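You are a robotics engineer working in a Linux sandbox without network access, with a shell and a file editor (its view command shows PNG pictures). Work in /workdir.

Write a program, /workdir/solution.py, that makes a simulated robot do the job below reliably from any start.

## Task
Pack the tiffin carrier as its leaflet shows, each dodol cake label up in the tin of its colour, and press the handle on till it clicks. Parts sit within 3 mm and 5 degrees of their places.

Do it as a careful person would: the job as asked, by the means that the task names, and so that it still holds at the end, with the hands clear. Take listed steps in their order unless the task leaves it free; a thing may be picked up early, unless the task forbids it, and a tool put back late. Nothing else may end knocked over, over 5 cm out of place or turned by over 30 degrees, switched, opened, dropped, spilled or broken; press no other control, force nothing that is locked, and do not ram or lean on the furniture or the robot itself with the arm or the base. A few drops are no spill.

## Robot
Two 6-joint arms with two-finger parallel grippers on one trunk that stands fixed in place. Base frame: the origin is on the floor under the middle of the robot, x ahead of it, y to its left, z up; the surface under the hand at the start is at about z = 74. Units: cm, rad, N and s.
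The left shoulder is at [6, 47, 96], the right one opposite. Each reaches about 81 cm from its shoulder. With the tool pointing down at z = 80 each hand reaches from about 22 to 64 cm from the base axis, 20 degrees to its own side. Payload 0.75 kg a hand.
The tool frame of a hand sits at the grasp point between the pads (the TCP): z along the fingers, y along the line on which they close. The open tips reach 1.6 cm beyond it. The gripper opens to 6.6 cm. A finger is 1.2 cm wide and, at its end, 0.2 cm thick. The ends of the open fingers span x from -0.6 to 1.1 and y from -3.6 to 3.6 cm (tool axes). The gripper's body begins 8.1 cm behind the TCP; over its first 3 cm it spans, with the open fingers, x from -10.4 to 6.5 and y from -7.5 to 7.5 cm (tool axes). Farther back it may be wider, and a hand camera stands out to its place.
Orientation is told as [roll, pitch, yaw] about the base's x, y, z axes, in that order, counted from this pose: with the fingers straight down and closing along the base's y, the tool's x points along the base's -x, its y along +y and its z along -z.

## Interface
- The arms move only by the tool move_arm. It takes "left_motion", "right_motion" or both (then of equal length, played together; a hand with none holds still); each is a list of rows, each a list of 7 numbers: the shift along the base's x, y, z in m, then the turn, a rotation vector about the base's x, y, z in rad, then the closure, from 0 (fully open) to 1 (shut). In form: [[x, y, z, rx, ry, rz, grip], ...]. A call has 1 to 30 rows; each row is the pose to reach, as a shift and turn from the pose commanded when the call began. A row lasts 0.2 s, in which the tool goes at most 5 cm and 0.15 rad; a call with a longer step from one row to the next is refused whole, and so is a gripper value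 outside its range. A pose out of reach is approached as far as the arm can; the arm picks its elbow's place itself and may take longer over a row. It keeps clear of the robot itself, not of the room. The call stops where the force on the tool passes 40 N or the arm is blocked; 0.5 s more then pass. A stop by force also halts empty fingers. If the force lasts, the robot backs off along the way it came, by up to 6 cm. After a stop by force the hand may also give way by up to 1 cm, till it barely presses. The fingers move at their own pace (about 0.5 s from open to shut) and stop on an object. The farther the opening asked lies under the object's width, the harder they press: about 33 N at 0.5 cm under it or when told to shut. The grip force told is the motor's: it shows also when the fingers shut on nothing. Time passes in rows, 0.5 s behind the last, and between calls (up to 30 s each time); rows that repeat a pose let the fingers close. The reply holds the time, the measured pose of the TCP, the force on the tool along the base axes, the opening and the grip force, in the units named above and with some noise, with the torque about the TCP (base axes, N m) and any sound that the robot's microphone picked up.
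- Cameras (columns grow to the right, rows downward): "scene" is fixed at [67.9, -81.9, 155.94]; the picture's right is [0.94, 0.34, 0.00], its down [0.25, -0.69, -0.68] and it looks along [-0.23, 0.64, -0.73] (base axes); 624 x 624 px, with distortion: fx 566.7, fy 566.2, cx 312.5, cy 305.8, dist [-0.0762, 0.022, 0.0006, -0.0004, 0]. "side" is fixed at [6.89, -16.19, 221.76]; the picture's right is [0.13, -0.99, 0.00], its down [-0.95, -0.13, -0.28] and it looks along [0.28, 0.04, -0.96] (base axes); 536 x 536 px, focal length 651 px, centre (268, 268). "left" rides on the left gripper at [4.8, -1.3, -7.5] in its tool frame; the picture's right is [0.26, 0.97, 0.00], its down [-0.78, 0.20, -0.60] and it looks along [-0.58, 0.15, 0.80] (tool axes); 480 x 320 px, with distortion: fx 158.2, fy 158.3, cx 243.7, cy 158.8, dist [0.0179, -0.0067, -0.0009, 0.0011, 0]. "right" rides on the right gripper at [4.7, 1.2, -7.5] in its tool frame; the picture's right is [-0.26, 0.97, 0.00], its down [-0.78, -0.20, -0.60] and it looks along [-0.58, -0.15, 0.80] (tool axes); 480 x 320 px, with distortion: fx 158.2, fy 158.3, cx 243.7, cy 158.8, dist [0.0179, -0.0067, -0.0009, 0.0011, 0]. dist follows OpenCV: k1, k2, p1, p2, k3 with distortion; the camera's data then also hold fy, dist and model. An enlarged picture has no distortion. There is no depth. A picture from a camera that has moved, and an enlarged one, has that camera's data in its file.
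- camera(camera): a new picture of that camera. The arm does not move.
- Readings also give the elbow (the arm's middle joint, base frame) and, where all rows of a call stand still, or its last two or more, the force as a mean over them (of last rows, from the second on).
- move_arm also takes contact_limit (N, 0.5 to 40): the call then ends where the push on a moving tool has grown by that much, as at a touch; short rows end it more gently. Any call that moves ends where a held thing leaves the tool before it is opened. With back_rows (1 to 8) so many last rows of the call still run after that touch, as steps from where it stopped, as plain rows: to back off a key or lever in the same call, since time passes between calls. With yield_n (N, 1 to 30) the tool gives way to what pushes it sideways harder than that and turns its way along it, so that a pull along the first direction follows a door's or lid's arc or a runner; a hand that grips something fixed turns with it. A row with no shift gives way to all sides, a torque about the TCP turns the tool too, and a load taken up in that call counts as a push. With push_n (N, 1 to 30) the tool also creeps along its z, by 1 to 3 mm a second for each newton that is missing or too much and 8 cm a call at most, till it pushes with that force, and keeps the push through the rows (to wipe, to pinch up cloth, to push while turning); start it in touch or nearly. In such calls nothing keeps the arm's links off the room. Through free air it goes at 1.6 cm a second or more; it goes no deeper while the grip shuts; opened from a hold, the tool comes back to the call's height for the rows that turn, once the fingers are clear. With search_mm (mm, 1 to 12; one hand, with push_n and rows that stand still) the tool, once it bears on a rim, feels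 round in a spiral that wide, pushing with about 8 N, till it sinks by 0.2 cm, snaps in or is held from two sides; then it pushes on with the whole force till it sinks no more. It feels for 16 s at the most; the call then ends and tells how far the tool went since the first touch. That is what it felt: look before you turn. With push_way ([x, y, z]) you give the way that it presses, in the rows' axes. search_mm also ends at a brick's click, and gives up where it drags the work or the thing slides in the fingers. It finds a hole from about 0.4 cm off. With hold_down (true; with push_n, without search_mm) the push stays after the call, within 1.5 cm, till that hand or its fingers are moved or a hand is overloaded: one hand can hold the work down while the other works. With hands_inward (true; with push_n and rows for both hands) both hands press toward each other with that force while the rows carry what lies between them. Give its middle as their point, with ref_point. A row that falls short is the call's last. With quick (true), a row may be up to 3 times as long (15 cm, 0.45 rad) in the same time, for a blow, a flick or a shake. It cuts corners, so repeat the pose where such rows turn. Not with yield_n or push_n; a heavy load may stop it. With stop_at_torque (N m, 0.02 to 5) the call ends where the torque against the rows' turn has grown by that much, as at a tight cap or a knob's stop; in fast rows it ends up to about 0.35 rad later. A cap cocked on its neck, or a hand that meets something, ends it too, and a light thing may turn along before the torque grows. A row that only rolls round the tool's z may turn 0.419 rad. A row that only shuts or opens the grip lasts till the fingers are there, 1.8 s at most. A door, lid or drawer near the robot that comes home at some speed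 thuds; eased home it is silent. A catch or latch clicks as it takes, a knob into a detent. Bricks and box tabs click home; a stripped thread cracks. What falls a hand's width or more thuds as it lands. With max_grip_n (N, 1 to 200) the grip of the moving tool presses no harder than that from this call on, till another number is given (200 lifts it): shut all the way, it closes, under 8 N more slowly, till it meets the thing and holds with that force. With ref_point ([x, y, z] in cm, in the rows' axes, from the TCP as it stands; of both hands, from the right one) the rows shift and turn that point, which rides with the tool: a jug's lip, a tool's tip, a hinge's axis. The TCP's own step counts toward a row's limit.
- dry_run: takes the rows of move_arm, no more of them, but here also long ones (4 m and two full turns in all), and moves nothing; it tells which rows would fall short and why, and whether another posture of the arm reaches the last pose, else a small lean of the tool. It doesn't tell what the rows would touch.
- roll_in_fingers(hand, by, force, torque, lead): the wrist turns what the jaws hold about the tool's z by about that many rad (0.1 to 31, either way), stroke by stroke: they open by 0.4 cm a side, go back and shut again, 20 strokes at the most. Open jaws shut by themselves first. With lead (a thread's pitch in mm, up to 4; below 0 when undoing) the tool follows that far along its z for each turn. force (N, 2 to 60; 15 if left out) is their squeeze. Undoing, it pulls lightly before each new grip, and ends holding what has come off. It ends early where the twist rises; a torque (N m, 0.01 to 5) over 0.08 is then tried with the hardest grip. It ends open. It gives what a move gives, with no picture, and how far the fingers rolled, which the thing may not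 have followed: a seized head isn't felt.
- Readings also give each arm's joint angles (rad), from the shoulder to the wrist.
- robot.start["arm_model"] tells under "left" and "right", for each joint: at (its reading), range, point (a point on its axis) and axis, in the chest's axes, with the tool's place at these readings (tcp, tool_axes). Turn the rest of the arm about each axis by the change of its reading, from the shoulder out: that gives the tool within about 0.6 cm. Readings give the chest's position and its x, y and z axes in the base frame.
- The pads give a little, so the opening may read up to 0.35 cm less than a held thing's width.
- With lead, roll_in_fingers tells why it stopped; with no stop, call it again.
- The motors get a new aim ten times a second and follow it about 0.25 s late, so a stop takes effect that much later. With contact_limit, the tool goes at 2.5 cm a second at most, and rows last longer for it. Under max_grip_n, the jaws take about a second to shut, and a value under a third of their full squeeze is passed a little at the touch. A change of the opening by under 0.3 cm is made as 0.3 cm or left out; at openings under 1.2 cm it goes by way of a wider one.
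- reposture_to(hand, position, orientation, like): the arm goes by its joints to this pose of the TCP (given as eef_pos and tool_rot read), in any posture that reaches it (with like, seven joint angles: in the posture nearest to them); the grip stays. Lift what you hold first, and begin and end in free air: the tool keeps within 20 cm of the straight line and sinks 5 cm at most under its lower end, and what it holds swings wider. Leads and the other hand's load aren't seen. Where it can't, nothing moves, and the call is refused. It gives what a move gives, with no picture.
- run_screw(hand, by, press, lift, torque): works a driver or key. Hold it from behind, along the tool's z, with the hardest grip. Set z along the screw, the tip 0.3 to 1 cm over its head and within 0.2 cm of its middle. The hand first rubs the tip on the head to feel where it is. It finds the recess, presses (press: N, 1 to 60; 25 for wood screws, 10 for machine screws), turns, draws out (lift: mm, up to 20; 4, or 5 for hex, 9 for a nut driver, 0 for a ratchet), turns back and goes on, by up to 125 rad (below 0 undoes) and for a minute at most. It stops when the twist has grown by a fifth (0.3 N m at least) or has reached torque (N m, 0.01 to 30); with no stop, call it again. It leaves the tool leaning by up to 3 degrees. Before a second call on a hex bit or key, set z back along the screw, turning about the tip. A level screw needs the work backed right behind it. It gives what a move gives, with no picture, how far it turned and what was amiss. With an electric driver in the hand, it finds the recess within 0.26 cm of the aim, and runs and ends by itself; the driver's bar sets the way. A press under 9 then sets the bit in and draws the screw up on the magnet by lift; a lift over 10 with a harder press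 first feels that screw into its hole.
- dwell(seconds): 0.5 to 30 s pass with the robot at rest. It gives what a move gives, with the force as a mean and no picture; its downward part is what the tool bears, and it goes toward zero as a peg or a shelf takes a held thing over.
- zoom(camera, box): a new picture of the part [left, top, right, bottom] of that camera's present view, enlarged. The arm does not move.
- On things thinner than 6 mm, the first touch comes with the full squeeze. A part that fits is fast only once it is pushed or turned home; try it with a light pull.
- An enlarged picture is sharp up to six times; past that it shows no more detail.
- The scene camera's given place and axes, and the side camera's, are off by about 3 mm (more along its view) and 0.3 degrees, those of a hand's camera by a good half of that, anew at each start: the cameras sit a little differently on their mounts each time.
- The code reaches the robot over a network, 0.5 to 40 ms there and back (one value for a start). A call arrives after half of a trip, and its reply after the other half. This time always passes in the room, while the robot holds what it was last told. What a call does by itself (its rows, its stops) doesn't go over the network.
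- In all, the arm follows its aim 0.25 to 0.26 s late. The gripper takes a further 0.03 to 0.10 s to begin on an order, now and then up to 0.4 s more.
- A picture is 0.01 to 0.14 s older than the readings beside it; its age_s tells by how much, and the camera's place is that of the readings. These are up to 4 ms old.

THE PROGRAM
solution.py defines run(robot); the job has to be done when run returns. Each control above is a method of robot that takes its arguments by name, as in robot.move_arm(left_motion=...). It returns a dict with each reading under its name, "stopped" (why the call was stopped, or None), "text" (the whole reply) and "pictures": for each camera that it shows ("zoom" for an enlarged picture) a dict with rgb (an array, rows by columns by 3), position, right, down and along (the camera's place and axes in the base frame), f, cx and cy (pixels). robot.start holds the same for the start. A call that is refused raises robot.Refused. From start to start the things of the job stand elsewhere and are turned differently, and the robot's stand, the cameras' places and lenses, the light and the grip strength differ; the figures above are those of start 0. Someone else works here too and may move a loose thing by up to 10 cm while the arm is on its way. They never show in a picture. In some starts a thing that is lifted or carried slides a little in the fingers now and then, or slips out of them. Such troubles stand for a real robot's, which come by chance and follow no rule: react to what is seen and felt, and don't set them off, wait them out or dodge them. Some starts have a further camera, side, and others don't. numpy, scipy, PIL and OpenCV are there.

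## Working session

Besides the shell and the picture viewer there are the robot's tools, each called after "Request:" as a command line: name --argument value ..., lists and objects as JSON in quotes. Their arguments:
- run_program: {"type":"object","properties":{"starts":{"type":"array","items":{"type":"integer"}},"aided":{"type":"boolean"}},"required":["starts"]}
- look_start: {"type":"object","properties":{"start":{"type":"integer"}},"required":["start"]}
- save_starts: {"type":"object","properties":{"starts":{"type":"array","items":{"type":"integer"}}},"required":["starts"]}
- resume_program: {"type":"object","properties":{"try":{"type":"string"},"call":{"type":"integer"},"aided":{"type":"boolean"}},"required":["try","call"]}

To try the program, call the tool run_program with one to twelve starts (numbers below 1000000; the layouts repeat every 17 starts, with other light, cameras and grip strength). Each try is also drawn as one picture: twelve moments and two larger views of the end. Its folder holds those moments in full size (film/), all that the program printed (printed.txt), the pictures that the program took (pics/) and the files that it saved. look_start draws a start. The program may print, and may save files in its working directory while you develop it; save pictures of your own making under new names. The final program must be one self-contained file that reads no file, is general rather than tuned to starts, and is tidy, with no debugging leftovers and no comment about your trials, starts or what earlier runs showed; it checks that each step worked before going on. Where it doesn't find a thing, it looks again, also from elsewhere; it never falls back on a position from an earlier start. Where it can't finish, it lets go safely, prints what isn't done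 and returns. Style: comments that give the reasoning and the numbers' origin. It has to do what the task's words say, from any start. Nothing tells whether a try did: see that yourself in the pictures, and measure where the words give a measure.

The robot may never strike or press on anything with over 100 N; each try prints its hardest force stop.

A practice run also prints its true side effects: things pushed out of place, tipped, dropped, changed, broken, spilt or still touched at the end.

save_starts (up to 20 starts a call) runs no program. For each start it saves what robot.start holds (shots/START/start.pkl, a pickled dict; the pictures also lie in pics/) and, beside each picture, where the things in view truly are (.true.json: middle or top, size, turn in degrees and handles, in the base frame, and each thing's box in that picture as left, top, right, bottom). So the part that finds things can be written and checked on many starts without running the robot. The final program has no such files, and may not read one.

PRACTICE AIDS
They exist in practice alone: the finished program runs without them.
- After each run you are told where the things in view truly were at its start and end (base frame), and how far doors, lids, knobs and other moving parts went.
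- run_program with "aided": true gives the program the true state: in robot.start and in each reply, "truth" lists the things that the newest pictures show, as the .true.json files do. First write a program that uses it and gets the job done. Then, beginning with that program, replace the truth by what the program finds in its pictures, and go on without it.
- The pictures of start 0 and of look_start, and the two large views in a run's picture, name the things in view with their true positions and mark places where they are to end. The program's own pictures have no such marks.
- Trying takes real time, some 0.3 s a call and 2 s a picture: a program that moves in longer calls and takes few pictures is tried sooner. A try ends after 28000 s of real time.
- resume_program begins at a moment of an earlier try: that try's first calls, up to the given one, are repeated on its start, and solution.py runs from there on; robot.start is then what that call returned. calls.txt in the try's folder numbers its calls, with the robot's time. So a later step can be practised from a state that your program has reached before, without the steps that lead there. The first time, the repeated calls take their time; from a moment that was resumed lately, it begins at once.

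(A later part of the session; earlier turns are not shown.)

```bash
cd /workdir; ls; wc -l src/*; cat src/10_maths.py src/20_arm.py
```

```text
pics
runs
shots
solution.py
src
start0
tmp
  113 src/10_maths.py
  183 src/20_arm.py
  133 src/30_shapes.py
  131 src/35_parts.py
  263 src/40_vision.py
   89 src/50_survey.py
  912 total
import functools
import itertools
import math
from collections import namedtuple

import cv2
import numpy as np
from scipy import ndimage
from scipy.spatial import ConvexHull
from scipy.spatial.transform import Rotation

# ----------------------------------------------------------------------------
# Poses: 4 x 4 matrices, lengths in cm, angles in rad
# ----------------------------------------------------------------------------

X, Y, Z = np.eye(3)
DOWN = np.diag([-1.0, 1.0, -1.0])  # the tool's axes at roll = pitch = yaw = 0
DEG = math.pi / 180
norm = np.linalg.norm


class Trouble(Exception):
    """A step did not work; the text says what was seen or felt."""


def unit(v):
    v = np.asarray(v, float)
    return v / np.maximum(norm(v, axis=-1, keepdims=True), 1e-12)


def turn(v):
    """The rotation matrix of a rotation vector."""
    return cv2.Rodrigues(np.asarray(v, float).reshape(3, 1))[0]


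def rotvec(R):
    return Rotation.from_matrix(R).as_rotvec()


def swing(a, b):
    """The shortest rotation that takes direction a to direction b."""
    axis = np.cross(unit(a), unit(b))
    return turn(unit(axis) * math.atan2(norm(axis), unit(a) @ unit(b)))


def pose(R=np.eye(3), p=(0, 0, 0)):
    T = np.eye(4)
    T[:3, :3], T[:3, 3] = R, p
    return T


def upright(p, yaw=0.0):
    return pose(turn(Z * yaw), p)


def inverse(T):
    return pose(T[:3, :3].T, -T[:3, :3].T @ T[:3, 3])


def moved(T, points):
    return np.asarray(points, float) @ T[:3, :3].T + T[:3, 3]


def shifted(T, step):
    return pose(T[:3, :3], T[:3, 3] + step)


def backed(T, distance):
    """A tool pose drawn back along its fingers."""
    return shifted(T, -distance * T[:3, 2])


def nudged(T, d):
    """T shifted by d[:3] and turned about its own origin by d[3:], in base axes."""
    return pose(turn(d[3:]) @ T[:3, :3], T[:3, 3] + d[:3])


def difference(A, B):
    """The d for which nudged(A, d) is B."""
    return np.r_[B[:3, 3] - A[:3, 3], rotvec(B[:3, :3] @ A[:3, :3].T)]


def yaw_of(T):
    return math.atan2(T[1, 0], T[0, 0])


def tilt_of(T):
    return math.acos(np.clip(T[2, 2], -1, 1))


def wrap(angle, period=2 * math.pi):
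    return (angle + period / 2) % period - period / 2


def bearing(v):
    return math.atan2(v[1], v[0])


def from_segment(points, a, b):
    """The points' distances from the segment a..b."""
    along = (((points - a) * (b - a)).sum(-1) / ((b - a) ** 2).sum(-1)).clip(0, 1)
    return norm(points - a - along[..., None] * (b - a), axis=-1)


def camera_pose(picture):
    axes = np.c_[picture["right"], picture["down"], picture["along"]]
    return pose(Rotation.from_matrix(axes).as_matrix(), picture["position"])


def heading(angle):
    angle = np.asarray(angle, float)
    return np.stack([np.cos(angle), np.sin(angle), 0 * angle], -1)


# ----------------------------------------------------------------------------
# The arms
# ----------------------------------------------------------------------------

FULL_OPENING = 6.6
# Link lengths, from the joint points of robot.start["arm_model"].
UPPER_ARM, FOREARM, WRIST_TO_TCP = np.array([5.96, 0, 30.0]), 30.0, 20.0
LINK_TO_TOOL = np.array([[0, 0, 1.0], [0, 1, 0], [-1, 0, 0]])
JOINTS = [0, 1, 3, 4, 5, 6]  # the third of the seven readings is a fixed joint
# Friction makes each joint trail its command by about this much (measured by
# stepping the joints to and fro); a little less is made up for, so that a
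# correction falls short rather than overshoots.
JOINT_LAG = 0.85 * np.array([2.5, 13, 8.5, 4.5, 4.5, 2]) / 1000
STRETCH = 58.5  # the arm is straight at 60.6 from shoulder to wrist; the rest is for corrections


class Arm:
    """One arm: its kinematics, and moves that make up for the joints' friction.

    The tool lies some degrees and millimetres from where the motors read it.
    That error is learnt from pictures, and all poses given here are true ones.
    Rows are always reckoned from the latest reading, so a stopped call leaves
    nothing out of step.
    """

    def __init__(self, robot, hand, readings):
        self.robot, self.hand, self.readings = robot, hand, readings
        model = robot.start["arm_model"][hand]
        self.shoulder = np.array(model["point"][1]) + robot.start["chest position"]
        self.limits = np.array(model["range"])[JOINTS]
        self.side = 1 if hand == "left" else -1
        self.mirror = np.array([-self.side, 1, 1, -self.side, 1, -self.side])
        self.mount = inverse(self.read) @ camera_pose(robot.start["pictures"][hand])
        self.trailing = np.zeros(6)  # -1..1: on which side of its play each joint lies
        self.error, self.errors = np.zeros(6), []
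        self.closure = 0.0
        self.load, self.hold = None, np.eye(4)  # the part in the fingers, its pose in tool axes

    @property
    def read(self):
        R = Rotation.from_euler("xyz", self.readings[self.hand + "_tool_rot"]).as_matrix()
        return pose(R @ DOWN, self.readings[self.hand + "_eef_pos"])

    @property
    def tool(self):
        return nudged(self.read, self.error)

    @property
    def joints(self):
        return self.solve(self.read, np.array(self.readings[self.hand + "_joint angles"])[JOINTS])

    @property
    def opening(self):
        return self.readings[self.hand + "_opening"]

    def learn(self, true):
        self.error = difference(self.read, true)
        self.errors.append((true, self.error))

    def recall(self, goal):
        """Take on the error last seen in the posture most like goal's; less, the less alike."""
        def apart(entry):
            return norm(entry[0][:3, 3] - goal[:3, 3]) + 30 * norm(entry[0][:3, 2] - goal[:3, 2])
        if self.errors:
            nearest = min(reversed(self.errors), key=lambda entry: apart(entry) // 5)
            self.error = nearest[1] * math.exp(-(apart(nearest) / 50) ** 2)

    def links(self, q):
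        """Elbow, wrist and tool pose at joint angles q."""
        q = q * self.mirror
        waist = turn(Z * q[0])
        fore = waist @ turn(Y * (q[1] + q[2] - math.pi / 2))
        hand = fore @ turn(X * q[3]) @ turn(Y * q[4]) @ turn(X * q[5])
        elbow = self.shoulder + waist @ turn(Y * q[1]) @ UPPER_ARM
        wrist = elbow + FOREARM * fore[:, 0]
        return elbow, wrist, pose(hand @ LINK_TO_TOOL, wrist + WRIST_TO_TCP * hand[:, 0])

    def stretch(self, T):
        """Distance from shoulder to wrist, for one pose or an array of them."""
        return norm(T[..., :3, 3] - WRIST_TO_TCP * T[..., :3, 2] - self.shoulder, axis=-1)

    def distance(self, points):
        """How far points lie from the shoulder, seen from above."""
        return norm((points - self.shoulder)[..., :2], axis=-1)

    def solve(self, T, near=None):
        """Joint angles for a tool pose, elbow up; with near, the wrist posture next to it."""
        w = T[:3, 3] - WRIST_TO_TCP * T[:3, 2] - self.shoulder
        upper = norm(UPPER_ARM)
        d = np.clip(norm(w), 5, upper + FOREARM - 1e-3)
        waist, rise = math.atan2(w[1], w[0]), math.atan2(w[2], math.hypot(w[0], w[1]))
        shoulder = (math.atan2(UPPER_ARM[2], UPPER_ARM[0]) - rise
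                    - math.acos((upper ** 2 + d * d - FOREARM ** 2) / (2 * upper * d)))
        dip = math.acos((FOREARM ** 2 + d * d - upper ** 2) / (2 * FOREARM * d)) - rise
        W = (turn(Z * waist) @ turn(Y * dip)).T @ T[:3, :3] @ LINK_TO_TOOL.T
        q = self.mirror * [waist, shoulder, dip - shoulder + math.pi / 2,
                           math.atan2(W[1, 0], -W[2, 0]), math.acos(np.clip(W[0, 0], -1, 1)),
                           math.atan2(W[0, 1], W[0, 2])]
        if near is not None:
            flipped = q * [1, 1, 1, 1, -1, 1] + [0, 0, 0, math.pi, 0, math.pi]
            q = min((near + wrap(k - near) for k in (q, flipped)), key=lambda k: norm(k - near))
        return q

    def reaches(self, T, stretch=STRETCH, margin=0.15):
        """Whether T can be held with room for corrections, the wrist bent well off straight."""
        if not 22 < self.stretch(T) < stretch:
            return False
        q = self.solve(T)
        return bool(np.all(q > self.limits[:, 0] + margin) and np.all(q < self.limits[:, 1] - margin)
                    and q[4] > 0.25 and abs(q[3]) < 2.0)

    def note(self, reply):
        self.readings.update({k: v for k, v in reply.items() if k != "pictures"})
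        return reply

    def follow(self, path, rest=0, **options):
        """Go through the poses of path, one to a row, and stay for rest more rows."""
        path = [nudged(T, -self.error) for T in list(path) + [path[-1]] * rest]
        while path:
            part, path = path[:30], path[30:]
            q = self.joints
            origin = self.links(q + JOINT_LAG * self.trailing)[2]
            rows, last = [], np.zeros(6)
            for T in part:
                ahead = self.solve(T, q)
                # A joint counts as having turned round once it is to go back by 2 mrad.
                self.trailing = np.clip(self.trailing + (ahead - q) / 0.001, -1, 1)
                q = ahead
                d = difference(origin, self.links(q + JOINT_LAG * self.trailing)[2])
                # Rows are refused beyond 5 cm and 0.15 rad.
                d = last + (d - last) / max(1, norm((d - last)[:3]) / 4.9, norm((d - last)[3:]) / 0.145)
                rows.append([*map(float, d[:3] / 100), *map(float, d[3:]), self.closure])
                last = d
            reply = self.note(self.robot.move_arm(**{self.hand + "_motion": rows}, **options))
            if self.load:
                self.load.T = self.tool @ self.hold
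            if reply["stopped"]:
                raise Trouble(f"the {self.hand} arm stopped: {reply['stopped']}")
        return reply

    def line(self, goal, step=3.0, start=None):
        """Poses along the straight line to goal, step cm or 0.12 rad apart."""
        start = self.tool if start is None else start
        d = difference(start, goal)
        count = max(1, math.ceil(max(norm(d[:3]) / step, norm(d[3:]) / 0.12)))
        return [nudged(start, d * k / count) for k in range(1, count + 1)]

    def sweep(self, goal, step=3.0, start=None):
        """Poses on an arc round the shoulder to goal; the tool turns as the joints would."""
        start = self.tool if start is None else start
        a, b = self.solve(start), self.solve(goal)
        ends = [T[:3, 3] - self.shoulder for T in (start, goal)]
        ends = [np.array([math.hypot(*p[:2]), bearing(p), p[2]]) for p in ends]
        radial, around, rise = ends[1] - ends[0]
        length = norm([radial, around * max(ends[0][0], ends[1][0]), rise])
        count = max(1, math.ceil(max(length / step, np.abs(b - a).max() / 0.11,
                                     norm(difference(start, goal)[3:]) / 0.11)))
        path = []
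        for share in np.arange(1, count + 1) / count:
            radius, angle, z = ends[0] + share * (ends[1] - ends[0])
            path.append(pose(self.links(a + share * (b - a))[2][:3, :3],
                             self.shoulder + radius * heading(angle) + z * Z))
        return path

    def go(self, goal, step=3.0, **options):
        return self.follow(self.line(goal, step), **options)

    def settle(self, goal, within=0.1, tries=6):
        """Go to goal and correct till the readings are within so many cm of it."""
        for _ in range(tries):
            d = difference(self.tool, goal)
            if norm(d[:3]) < within and norm(d[3:]) < within / 8:
                break
            self.go(goal, 1.5)

    def grip(self, opening, force=200):
        self.closure = float(np.clip(1 - opening / FULL_OPENING, 0, 1))
        self.note(self.robot.move_arm(**{self.hand + "_motion": [[0, 0, 0, 0, 0, 0, self.closure]] * 3},
                                      max_grip_n=force))
```

```bash
cd /workdir; cat src/30_shapes.py src/35_parts.py
```

```text
# ----------------------------------------------------------------------------
# Shapes of the parts and of the gripper (measured in enlarged pictures)
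# ----------------------------------------------------------------------------

def corners(xs, ys, zs):
    return np.array([[x, y, z] for x in xs for y in ys for z in zs], float)


def circle(radius, z, count=16):
    return radius * heading(np.arange(count) * 2 * math.pi / count) + Z * z


class Solid:
    """A convex body, kept as its face planes."""

    def __init__(self, vertices):
        self.vertices = np.asarray(vertices, float)
        planes = np.unique(ConvexHull(self.vertices).equations.round(5), axis=0)
        self.normals, self.offsets = planes[:, :3], planes[:, 3]

    def raised(self, height):
        return Solid(self.vertices + Z * height)

    def distance(self, points):
        """No more than the points' distance from the body; below zero inside it."""
        return (points @ self.normals.T + self.offsets).max(-1)

    def hides(self, points, eye, grow):
        outside = points @ self.normals.T + self.offsets - grow
        rate = (eye - points) @ self.normals.T
        t = -outside / np.where(np.abs(rate) < 1e-9, 1e-9, rate)
        return np.where(rate < 0, t, 0).max(1).clip(0) < np.where(rate >= 0, t, 1).min(1).clip(None, 1)


class Wall:
    """A thin upright tube, such as the wall of a tin."""

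    def __init__(self, radius, low, high):
        self.radius, self.low, self.high = radius, low, high
        self.vertices = np.vstack([circle(radius, z, 32) for z in np.linspace(low, high, 3)])

    def raised(self, height):
        return Wall(self.radius, self.low + height, self.high + height)

    def hides(self, points, eye, grow):
        d = eye - points
        a = (d[:, :2] ** 2).sum(1) + 1e-9
        b = (d[:, :2] * points[:, :2]).sum(1) / a
        hidden = np.zeros(len(points), bool)
        square = b * b - ((points[:, :2] ** 2).sum(1) - (self.radius + max(grow, 0)) ** 2) / a
        for sign in (-1, 1):
            t = -b + sign * np.sqrt(square.clip(0))
            z = points[:, 2] + t * d[:, 2]
            hidden |= (square > 0) & (t > 0) & (t < 1) & (z > self.low - grow) & (z < self.high + grow)
        return hidden


class Shape:
    """The edges by which a part is recognised, and the bodies that hide things.

    An edge sample is a point, its tangent, the way to its lighter side (zero
    if either may be lighter), a direction from which alone it shows (zero if
    from any), and whether it tells the part's turn about its own axis.
    """

    def __init__(self):
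        self.samples, self.barrels, self.solids = np.zeros((0, 13)), np.zeros((0, 8)), []

    def cloud(self):
        """Points on the shape, about 6 mm apart, to measure clearances to."""
        points = np.vstack([self.samples[:, :3], self.barrels[:, :3]] + [s.vertices for s in self.solids])
        return points[np.unique(np.round(points / 0.6), axis=0, return_index=True)[1]]

    def add(self, points, tangents, lighter=0, facing=0, keyed=False):
        blank = np.zeros_like(points)
        self.samples = np.vstack([self.samples, np.c_[points, blank + tangents, blank + lighter,
                                                      blank + facing, blank[:, 0] + keyed]])

    def line(self, a, b, gap=0.25, facing=0):
        a, b = np.array(a, float), np.array(b, float)
        count = max(1, round(norm(b - a) / gap))
        self.add(a + np.outer((np.arange(count) + 0.5) / count, b - a), unit(b - a), 0, facing, True)

    def loop(self, points, gap=0.25):
        for a, b in zip(points, np.roll(points, 1, 0)):
            self.line(a, b, gap)

    def ring(self, radius, z, count, lighter=0, facing=0):
        """lighter: +1 outside, -1 inside; facing: +1 its near half only, -1 its far half."""
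        out = circle(1, 0, count)
        self.add(out * radius + Z * z, np.cross(Z, out), lighter * out, facing * out)

    def box(self, xs, ys, zs, gap=0.25):
        c = corners(xs, ys, zs)
        for i in range(8):
            for bit in (1, 2, 4):
                if not i & bit:
                    self.line(c[i], c[i | bit], gap)
        self.solids.append(Solid(c))

    def barrel(self, a, b, radius, gap=0.4, end_radius=None):
        """A cylinder or slim cone from a to b, known by its two outlines."""
        a, b = np.array(a, float), np.array(b, float)
        count, growth = max(1, round(norm(b - a) / gap)), (end_radius or radius) - radius
        share = (np.arange(count)[:, None] + 0.5) / count
        rows = np.c_[a + share * (b - a), 0 * share + unit(b - a), radius + share * growth,
                     0 * share + growth / norm(b - a)]
        self.barrels = np.vstack([self.barrels, rows])

    def include(self, other, height):
        """Take in another shape, raised by height."""
        self.samples = np.vstack([self.samples, other.samples + height * np.eye(13)[2]])
        self.barrels = np.vstack([self.barrels, other.barrels + height * np.eye(8)[2]])
        self.solids += [solid.raised(height) for solid in other.solids]

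    def edges(self, eye):
        """All samples as seen from eye (in the part's axes), and which of them show."""
        middle, axis, radius, flare = np.split(self.barrels, [3, 6, 7], 1)
        sight = np.cross(axis, np.cross(eye - middle, axis))
        lean = (radius / norm(sight, axis=1, keepdims=True)).clip(0, 1)
        outs = [lean * unit(sight) + side * np.sqrt(1 - lean ** 2) * np.cross(axis, unit(sight)) for side in (-1, 1)]
        s = np.vstack([self.samples] + [np.c_[middle + radius * out, axis + flare * out, np.zeros((len(out), 7))]
                                        for out in outs])
        return s, (((eye - s[:, :3]) * s[:, 9:12]).sum(1) >= 0) & ~self.hides(s[:, :3], eye, -0.02)

    def hides(self, points, eye, grow):
        hidden = np.zeros(len(points), bool)
        for solid in self.solids:
            hidden |= solid.hides(points, eye, grow)
        return hidden

# A tin's axes: origin in the middle of its rim, z up, x through its lugs or straps.
RIM, WALL, TIN_HEIGHT, PITCH = 5.0, 4.86, 4.5, 4.0  # WALL: the middle of the wall
STRAP, STRAP_TOP, LUG_BOTTOM = 5.7, 15.4, -1.65
CAKE_RADIUS, CAKE_HEIGHT = 2.8, 2.6  # a cake's origin is the middle of its label
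SKIRT, KNOB_TOP = 0.6, 2.2  # below and above the lid's origin, which sits in the rim's plane
GRIP_HEIGHT, GRIP_RADIUS = 4.0, 0.9  # the handle's origin is under the middle of its bar
BOARD = np.array([15.0, 12.5, 0.8])  # half its length, half its width, its thickness
TABLE = 74.0


def bowl():
    """A tin without lugs: a dark rim, light inside."""
    shape = Shape()
    shape.ring(4.765, 0, 90, -1, 1)
    shape.ring(4.765, -0.16, 90, -1, -1)
    shape.ring(5.015, 0, 48, 1, -1)
    shape.ring(5.015, -0.11, 48, 0, 1)
    shape.ring(4.94, -3.92, 36, 0, 1)
    shape.barrel([0, 0, -3.92], [0, 0, -0.3], 4.94)
    shape.solids.append(Wall(WALL, -TIN_HEIGHT, -0.05))
    return shape


def tin_shape():
    shape = bowl()
    for k in (-1, 1):
        shape.box([5.17 * k, 6.24 * k], [-1.025, 1.025], [LUG_BOTTOM, -0.64], 0.2)
        shape.loop(corners([5.48 * k, 5.925 * k], [-0.71, 0.71], [-0.64])[[0, 1, 3, 2]], 0.2)
    return shape


def base_shape():
    shape = bowl()
    for x in (-STRAP, STRAP):
        shape.box([x - 0.15, x + 0.15], [-0.6, 0.6], [-3.7, 14.8], 0.6)
        shape.loop([[x, -0.6, 14.8], [x, -0.25, STRAP_TOP], [x, 0.25, STRAP_TOP], [x, 0.6, 14.8]], 0.2)
    return shape


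@functools.cache
def stack_shape(tins):
    """The base with so many tins on it; the origin is in the topmost rim."""
    shape = Shape()
    for level in range(tins + 1):
        shape.include(tin_shape() if level else base_shape(), (level - tins) * PITCH)
    return shape


def cake_shape():
    shape = Shape()
    shape.ring(1.505, 0, 36, -1)  # the white label, and the coloured ring on it
    shape.ring(1.38, 0, 24, 1)
    shape.ring(1.27, 0, 24, -1)
    shape.ring(2.78, -0.46, 72, 0, -1)
    shape.ring(2.72, -CAKE_HEIGHT, 72, 0, 1)
    shape.barrel([0, 0, -2.4], [0, 0, -0.5], 2.78, 0.2)
    shape.solids.append(Solid(np.vstack([circle(2.7, -2.55), circle(2.7, -0.45), circle(2.45, 0)])))
    return shape


def lid_shape():
    shape = Shape()
    shape.ring(5.045, 0.24, 100, 0, -1)
    shape.ring(5.045, 0, 100, 0, 1)
    shape.ring(1.085, 1.93, 36, 1, -1)  # the dark knob
    shape.ring(1.085, 0.71, 36, 1, 1)
    shape.barrel([0, 0, 0.75], [0, 0, 1.85], 1.085, 0.2)
    shape.solids.append(Solid(np.vstack([circle(5, 0.03), circle(5, 0.2), circle(1, 0.65)])))
    shape.solids.append(Solid(np.vstack([circle(4.6, -SKIRT), circle(4.6, 0)])))
    shape.solids.append(Solid(np.vstack([circle(1.03, 0.7), circle(1.03, 1.9)])))
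    return shape


def handle_shape():
    shape = Shape()
    top = Z * GRIP_HEIGHT
    shape.box([-5.17, 5.17], [-1.0, 1.0], [0.02, 0.38], 0.5)
    shape.barrel(top - 2.5 * X, top + 2.5 * X, GRIP_RADIUS, 0.2)
    shape.solids.append(Solid(np.vstack([circle(r, x)[:, ::-1] + top for r, x in
                                         ((0.62, -3.55), (0.86, -2.5), (0.86, 2.5), (0.62, 3.55))])))
    for k in (-1, 1):
        shape.box([5.17 * k, 6.24 * k], [-1.02, 1.02], [0, 1.47], 0.3)
        shape.barrel(top + 2.6 * k * X, top + 3.6 * k * X, GRIP_RADIUS, 0.2, 0.66)
        shape.loop(circle(0.66, 3.6 * k)[:, ::-1] + top)
        bend = [[k * (4.7 + math.sin(a)), 0, 3.0 + math.cos(a)] for a in np.linspace(0, math.pi / 2, 5)]
        rod = [top + 3.7 * k * X, *bend, [STRAP * k, 0, 1.6]]
        for a, b in zip(rod, rod[1:]):
            shape.barrel(a, b, 0.235)
    return shape


@functools.cache
def gripper_shape(opening, side):
    """The gripper's bodies in tool axes: two fingers, their rail, two cameras, the wrist."""
    shape, g = Shape(), opening / 2
    for k in (-1, 1):
        shape.solids.append(Solid(np.vstack([
            corners([-0.6, 0.65], [k * g, k * (g + 0.25)], [1.6]),
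            corners([-2.05, 2.05], [k * (g + 0.3), k * (g + 2.2)], [-3.6]),
            corners([-2.65, 2.65], [k * (g + 0.6), k * (g + 2.7)], [-5.4, -6.2]),
            corners([-2.2, 1.7], [k * (g + 0.7), k * (g + 2.6)], [-8.1])])))
    for box in (([-3.2, 2.2], [-7.5, 7.5], [-9.9, -7.8]),
                ([3.6, 6.5], [-1.25 * side - 2.2, -1.25 * side + 2.2], [-9.6, -7.7]),
                ([-10.4, -6.5], [-2.2, 2.2], [-12.9, -8.9]),
                ([-6.5, -4], [-1.3, 1.3], [-12.6, -11]),
                ([-4, 2.5], [-2.8, 2.8], [-22, -9.9])):
        shape.solids.append(Solid(corners(*box)))
    return shape


def board_shape():
    shape = Shape()
    shape.loop(corners([-BOARD[0], BOARD[0]], [-BOARD[1], BOARD[1]], [0])[[0, 1, 3, 2]], 0.5)
    return shape


# rest: height of the origin over the surface it lies on. foot, span: radius of what touches that
# surface, and of the whole. opening: of the fingers on the way in. force: of the grip; a cake
# dents from 7 N on. width: what the opening may read when the part is held.
Kind = namedtuple("Kind", "shape rest foot span opening force width")
KINDS = {
    "base": Kind(base_shape(), TIN_HEIGHT, 4.9, 6.0, 2.8, 200, (0.08, 0.9)),
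    "tin": Kind(tin_shape(), TIN_HEIGHT, 4.9, 6.3, 2.8, 200, (0.08, 0.9)),
    "cake": Kind(cake_shape(), CAKE_HEIGHT, CAKE_RADIUS, CAKE_RADIUS, FULL_OPENING, 3.5, (5.0, 5.9)),
    "lid": Kind(lid_shape(), SKIRT, 4.7, 5.1, 4.5, 200, (1.7, 2.4)),
    "handle": Kind(handle_shape(), 1.0, 6.7, 6.7, 3.4, 200, (1.3, 2.1)),
    "board": Kind(board_shape(), BOARD[2], 0, 0, 0, 0, ()),
}
BOWL = bowl()
```

```bash
cd /workdir; cat src/40_vision.py src/50_survey.py
```

```text
# ----------------------------------------------------------------------------
# Seeing: fitting the shapes' edges to the edges in pictures
# ----------------------------------------------------------------------------

def doubts(across, height, tilt, spin):
    """Standard deviations of a pose: shifts along, then turns about the base's axes."""
    return np.array([across, across, height, tilt, tilt, spin])


SURE = doubts(1e-3, 1e-3, 1e-5, 1e-5)
# Fixed draws from a normal distribution, to spread trial poses over a doubt.
DRAWS = np.vstack([np.zeros(6), np.random.default_rng(0).normal(size=(399, 6))])


class Body:
    """A shape at a pose T, believed beforehand to lie within doubt of prior."""

    def __init__(self, shape, T, doubt=SURE):
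        self.shape, self.T, self.prior, self.doubt = shape, T, T, doubt


class View:
    """An undistorted picture. T, in doubt like a body's pose, is the pose of what
    carries the camera: the tool for a hand's camera, else the camera itself."""

    def __init__(self, picture, doubt=SURE, tool=None):
        told = camera_pose(picture)
        self.T = self.prior = told if tool is None else tool
        self.mount, self.doubt = inverse(self.T) @ told, doubt
        self.f, self.centre = picture["f"], np.array([picture["cx"], picture["cy"]])
        self.rgb = np.asarray(picture["rgb"], np.float32)
        self.size = np.array(self.rgb.shape[1::-1])
        self.screens = []  # (shape, the body or view it is fixed to, its pose on that, margin)
        # The root evens out contrast between dark and light surroundings. Colour is
        # tripled, as wood on wood differs in little else, and smoothed more, being grainier.
        root = np.sqrt(self.rgb / 255 + 0.01)
        self.image = (cv2.GaussianBlur(root, (0, 0), 0.7)
                      + 2 * cv2.GaussianBlur(root - root.mean(2, keepdims=True), (0, 0), 1.3))
        self.cache = {}

    @property
    def camera(self):
        return self.T @ self.mount

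    def project(self, points):
        C = self.camera
        c = (points - C[:3, 3]) @ C[:3, :3]
        return self.centre + self.f * c[..., :2] / np.maximum(c[..., 2:], 0.1)

    def scale(self, point):
        """Pixels to a centimetre near point."""
        return self.f / max(moved(inverse(self.camera), point)[2], 1.0)

    def from_above(self, middle, reach, scale=8.0):
        """The picture as if the camera looked straight down at the square round middle.

        In it, a thing that is moved over the table keeps its size and nearly its outline.
        """
        eye, size = self.camera[:3, 3], int(2 * reach * scale)
        centre = size / 2 + scale * (eye - middle)[:2] * [1, -1]
        square = corners([-reach, reach], [-reach, reach], [0]) / 4 + middle
        warp = cv2.getPerspectiveTransform(
            np.float32(self.project(square)), np.float32(size / 2 + scale * (square - middle)[:, :2] * [1, -1]))
        rgb = cv2.warpPerspective(self.rgb, warp, (size, size), borderMode=cv2.BORDER_REPLICATE)
        return View(dict(rgb=rgb, position=eye, right=X, down=-Y, along=-Z, f=scale * (eye - middle)[2],
                         cx=centre[0], cy=centre[1]))

    def screen(self, *bodies):
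        self.screens += [(body.shape, body, np.eye(4), 0.08) for body in bodies]

    def shows(self, points, own=None):
        """Which points are in the picture and behind no screen but the body own."""
        uv = self.project(points)
        seen = np.all((uv > 2) & (uv < self.size - 3), -1)
        for shape, owner, T, margin in self.screens:
            if owner is not own or shape is not own.shape:
                back = inverse(owner.T @ T)
                seen &= ~shape.hides(moved(back, points), moved(back, self.camera[:3, 3]), margin)
        return seen

    def read(self, image, uv):
        flat = np.asarray(uv, np.float32).reshape(-1, uv.shape[-2], 2)
        values = cv2.remap(image, flat, None, cv2.INTER_LINEAR, borderMode=cv2.BORDER_REPLICATE)
        return values.reshape(uv.shape[:-1] + image.shape[2:])

    def slope(self, blur):
        """The colours' slopes along both picture axes at this blur, and a faint edge's slope."""
        blur = round(2 * max(blur, 0.8)) / 2
        if blur not in self.cache:
            smooth = cv2.GaussianBlur(self.image, (0, 0), blur)
            dx, dy = (cv2.Sobel(smooth, cv2.CV_32F, *k, scale=1 / 8) for k in ((1, 0), (0, 1)))
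            grain = np.median(np.hypot(dx[::4, ::4], dy[::4, ::4]).sum(2))
            self.cache[blur] = dx, dy, max(2.5 * grain, 0.02 / blur)
        return self.cache[blur]

    def strength(self, uv, normals, signs, blur):
        """0..1: how much of an edge lies at uv across the normals, lighter where signs say."""
        dx, dy, faint = self.slope(blur)
        return edge_strength(self.read(dx, uv), self.read(dy, uv), normals, signs, faint)

    def strength_maps(self, step, border):
        """The strength at every step-th pixel, for 16 normals with a sign and 8 without."""
        if (step, border) not in self.cache:
            dx, dy, faint = self.slope(0.6 * step)
            maps = [edge_strength(dx[::step, ::step], dy[::step, ::step],
                                  np.float32(heading(k * math.pi / 8)[:2]), np.float32(k < 16), faint)
                    for k in range(24)]
            self.cache[step, border] = np.pad(np.float32(maps), ((0, 0), (border, border + 1), (border, border + 1)))
        return self.cache[step, border]

    def outline(self, body, keyed=None):
        """The body's edge samples that show: their points, pixels, normals and signs."""
        T = body.T
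        s, seen = body.shape.edges(moved(inverse(T), self.camera[:3, 3]))
        s = s[seen if keyed is None else seen & ((s[:, 12] > 0) == keyed)]
        s = s[self.shows(moved(T, s[:, :3]), body)]
        points = moved(T, s[:, :3])
        uv = self.project(points)
        tangents = unit(self.project(points + 0.01 * s[:, 3:6] @ T[:3, :3].T) - uv)
        normals = tangents[:, ::-1] * [1, -1]
        lighter = self.project(points + 0.01 * s[:, 6:9] @ T[:3, :3].T) - uv
        return points, uv, normals, np.sign((lighter * normals).sum(1).round(9))

    def rates(self, points, normals, pivot):
        """Pixels by which points cross their edges for each of six motions about pivot."""
        C = self.camera
        c = (points - C[:3, 3]) @ C[:3, :3]
        across = (np.c_[normals, -(normals * c[:, :2]).sum(1) / c[:, 2]] * self.f / c[:, 2:]) @ C[:3, :3].T
        return np.c_[across, np.cross(points - pivot, across)]

    def colour(self, points):
        """Hue (degrees), saturation and value of the median colour at points."""
        rgb = np.median(self.read(self.rgb, self.project(points)), 0) / 255
        return cv2.cvtColor(np.float32([[rgb]]), cv2.COLOR_RGB2HSV)[0, 0]


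def edge_strength(dx, dy, normals, signs, faint):
    """Slope across an edge counts for it and slope along it against it; it saturates past faint."""
    across = dx * normals[..., :1] + dy * normals[..., 1:]
    along = dy * normals[..., :1] - dx * normals[..., 1:]
    ones = np.ones(3, np.float32)
    size = (np.where(signs == 0, np.abs(across) @ ones, signs * (across @ ones)) - np.abs(along) @ ones).clip(0)
    return size / (size + faint)


def match(views, body, keyed=None):
    """0..1: the mean edge strength under the body's outline; little if little of it shows."""
    total, count = 0.0, 0
    for view in views:
        _, uv, normals, signs = view.outline(body, keyed)
        if len(uv):
            total += view.strength(uv, normals, signs, 1.0).sum()
            count += len(uv)
    return total / (count + 10)


def edge_offsets(view, body, reach):
    """For each edge sample: its point, normal, the offset (px) to the picture's edge, a weight."""
    points, uv, normals, signs = view.outline(body)
    if len(uv) == 0:
        return points, normals, np.zeros(0), np.zeros(0)
    reach = max(reach * view.scale(body.T[:3, 3]), 2.0)
    ticks = np.linspace(-reach, reach, 21)
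    profile = view.strength(uv[:, None] + ticks[:, None] * normals[:, None], normals[:, None],
                            signs[:, None], reach / 8)
    left, mid, right = profile[:, :-2], profile[:, 1:-1], profile[:, 2:]
    merit = mid * ((mid > left) & (mid >= right)) * np.exp(-1.5 * (ticks[1:-1] / reach) ** 2)
    best = (np.arange(len(uv)), merit.argmax(1))
    fine = 0.5 * (left[best] - right[best]) / np.minimum(left[best] - 2 * mid[best] + right[best], -1e-6)
    return (points, normals, ticks[1:-1][best[1]] + fine.clip(-0.5, 0.5) * (ticks[1] - ticks[0]),
            mid[best] ** 2 * (merit[best] > 0))


def adjust(views, bodies, reach=0.3, rounds=6):
    """Fit bodies and cameras together by least squares on the edge offsets.

    Edges are sought within reach cm at first and ever nearer after. The priors
    hold whatever the pictures leave open.
    """
    free = [*views, *bodies]
    stiffness = np.diag(np.concatenate([k.doubt for k in free]) ** -2.0)
    for span in np.geomspace(reach, 0.1, rounds):
        rows, offsets, weights, widths = [], [], [], []
        for v, view in enumerate(views):
            for b, body in enumerate(bodies, len(views)):
                points, normals, offset, weight = edge_offsets(view, body, span)
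                J = np.zeros((len(points), len(free), 6))
                J[:, b] = view.rates(points, normals, body.T[:3, 3])
                J[:, v] = -view.rates(points, normals, view.T[:3, 3])
                rows.append(J.reshape(len(points), 6 * len(free)))
                offsets.append(offset)
                weights.append(weight)
                widths.append(np.full(len(points), max(0.35 * span * view.scale(body.T[:3, 3]), 0.7)))
        J, offset, weight, width = (np.concatenate(k) for k in (rows, offsets, weights, widths))
        pull = np.concatenate([difference(k.T, k.prior) for k in free])
        d = 0 * pull
        for _ in range(4):
            # Edge errors are far from independent, hence twice the width as their deviation.
            w = weight / (1 + ((offset - J @ d) / width) ** 2) ** 2 / (2 * width) ** 2
            d = np.linalg.solve(J.T @ (w[:, None] * J) + stiffness, J.T @ (w * offset) + stiffness @ pull)
        for k, step in zip(free, d.reshape(-1, 6)):
            k.T = nudged(k.T, step)


def scan(view, body, poses, reach, grain=0.15, keyed=None, apart=None):
    """Try each of poses at every shift across the line of sight, up to reach cm in steps of grain.

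    Gives (score, pose) pairs, the best first: one for each of poses or, with
    apart, one for each place that is the best within so many cm.
    """
    start, scale = body.T, view.scale(body.T[:3, 3])
    step = max(2, round(grain * scale))
    border = 4 * math.ceil(reach * scale / step / 4)
    maps, width = view.strength_maps(step, border), 2 * border + 1
    scores = np.zeros((len(poses), width, width), np.float32)
    for score, body.T in zip(scores, poses):
        _, uv, normals, signs = view.outline(body, keyed)
        sector = np.round(np.arctan2(normals[:, 1], normals[:, 0]) * 8 / math.pi).astype(int)
        sector = np.where(signs == 0, 16 + sector % 8, (sector + 8 * (signs < 0)) % 16)
        picks = np.c_[sector, np.round(uv / step).astype(int)][::1 + len(uv) // 200]
        for k, u, v in picks:
            score += maps[k, v:v + width, u:u + width]
        score /= len(picks) + 10
    body.T = start
    if apart is None:
        peaks = [(k, *divmod(score.argmax(), width)) for k, score in enumerate(scores)]
    else:
        best = scores.max(0)
        tops = np.argwhere((best == ndimage.maximum_filter(best, round(2 * apart * scale / step))) & (best > 0.1))
        peaks = [(scores[:, v, u].argmax(), v, u) for v, u in tops]
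    peaks.sort(key=lambda peak: -scores[peak])
    return [(scores[k, v, u], shifted(poses[k], view.camera[:3, :2] @ [u - border, v - border] * step / scale))
            for k, v, u in peaks]


def seek(view, body, doubt, reach, trials=60):
    """The score and the pose, within about doubt of the body's, that suit this one picture best.

    Edge fits stick at wrong edges a few millimetres off, so the most promising
    of many trial poses are fitted, and then poses close to the best of these.
    """
    kept = body.T, body.prior, body.doubt, view.T, view.prior, view.doubt
    guess, view.prior, view.doubt, body.doubt = body.T, view.T, SURE, doubt
    poses, fits = [nudged(guess, d * doubt) for d in DRAWS[:trials]], []
    for grain, count in ((0.2, 4), (0.1, 3)):
        for _, T in scan(view, body, poses, reach, grain)[:count]:
            body.T, body.prior = T, pose(guess[:3, :3], T[:3, 3])
            adjust([view], [body])
            unlikely = ((difference(guess, body.T) / doubt)[3:] ** 2).sum()
            fits.append((match([view], body) - 0.003 * unlikely, body.T))
        best = max(fits, key=lambda fit: fit[0])
        poses, reach = [nudged(best[1], 0.4 * d * doubt) for d in DRAWS[-trials // 2:]], 0.8
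    body.T, body.prior, body.doubt, view.T, view.prior, view.doubt = kept
    return best


def best_spin(view, body, span):
    """The body's pose when turned about its own axis, by up to span, to suit its keyed edges."""
    turns = [body.T @ pose(turn(Z * a)) for a in np.arange(-span, span, 2 * DEG)]
    found = scan(view, body, turns, 0.3, 0.07, keyed=True)[0][1]
    return pose(found[:3, :3], body.T[:3, 3])


# ----------------------------------------------------------------------------
# Finding the parts on the table
# ----------------------------------------------------------------------------

HUES = {"green": 125, "yellow": 47, "red": 2, "purple": 275}


class Part(Body):
    def __init__(self, name, T):
        self.name, self.kind = name, name.split()[-1]
        self.sizes = KINDS[self.kind]
        super().__init__(self.sizes.shape, T)

    @property
    def round(self):
        return self.kind in ("cake", "lid")

    @property
    def points(self):
        return moved(self.T, self.shape.cloud)

    @property
    def middle(self):
        return moved(self.T, Z * 2.45 * (self.kind == "handle"))

    def doubts(self, shift, angle):
        """A doubt about this part's pose; a round part's turn about its axis is left alone."""
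        return doubts(shift, shift, angle, 1e-5 if self.round else angle)


def lying_ways(kind):
    """The rotations in which a kind of thing may lie; the edge of a board tilts it."""
    if kind == "board":
        return [turn(Z * a * DEG) for a in range(0, 180, 2)]
    if kind == "handle":
        return [turn(Z * a * DEG) @ turn(X * roll * DEG) for a in range(0, 360, 8) for roll in (90, 78, 102)]
    most = math.asin(BOARD[2] / KINDS[kind].foot)
    return [np.eye(3)] + [turn(heading(2 * math.pi * k / count) * tilt)
                          for count, tilt in ((6, most / 2), (12, most)) for k in range(count)]


def leads(view, middle, reach, kinds):
    """(score, kind, pose, view) of places within reach of middle that look like one of kinds."""
    top, found = view.from_above(middle + 2 * Z, reach + 7), []
    for kind in kinds:
        poses = [pose(R, middle + Z * (KINDS[kind].rest + 0.4 * (kind != "board"))) for R in lying_ways(kind)]
        body = Body(BOWL if kind == "tin" else KINDS[kind].shape, poses[0])
        found += [(score, kind, T, view) for score, T in scan(top, body, poses, reach, 0.25, apart=3)[:6]
                  if score > 0.35 and view.shows(T[None, :3, 3])[0]]
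    return found


def colour_name(view, points):
    hue, saturation, _ = view.colour(points)
    name = min(HUES, key=lambda k: abs(wrap(hue - HUES[k], 360)))
    return name if saturation > 0.25 and abs(wrap(hue - HUES[name], 360)) < 40 else None


def identify(view, kind, T):
    """Fit a lead closely and look at its colours: its score and the part, or None."""
    part, height = Part(kind, T), T[2, 3]
    if kind == "tin":
        part.shape = BOWL
    _, T = seek(view, part, doubts(0.3, 0.3, 0.07, 0.06 if kind == "handle" else 1e-5), 1.0, 30)
    towards = bearing(moved(inverse(T), view.camera[:3, 3]))
    if kind == "tin":
        colour = colour_name(view, moved(T, RIM * heading(towards + np.linspace(-0.9, 0.9, 21)) - 2.4 * Z))
        name = colour and ("base" if colour == "green" else colour + " tin")
    elif kind == "cake":
        colour = colour_name(view, moved(T, circle(2.0, 0)))
        name = colour and view.colour(moved(T, circle(1.1, 0)))[1] < 0.35 and colour + " cake"
    elif kind == "lid":
        knob, disc = (view.colour(moved(T, circle(*ring)))[2] for ring in ((0.5, KNOB_TOP), (3.8, 0.3)))
        name = knob < 0.6 * disc and kind
    else:
        hue, saturation, _ = view.colour(moved(T, np.outer(np.linspace(-3, 3, 13), X) + GRIP_HEIGHT * Z))
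        name = abs(wrap(hue - 22, 360)) < 18 and saturation > 0.35 and kind
    if not name:
        return None
    part = Part(name, T)
    if kind == "tin":
        part.T = best_spin(view, part, math.pi / 2)
    # The distance is told less well by the size in the picture than by the height it must lie at.
    part.prior, part.doubt = shifted(part.T, Z * (height - part.T[2, 3])), part.doubts(2.0, 0.1)
    part.doubt[2] = 0.15
    adjust([view], [part], 0.2, 4)
    return match([view], part), part
```

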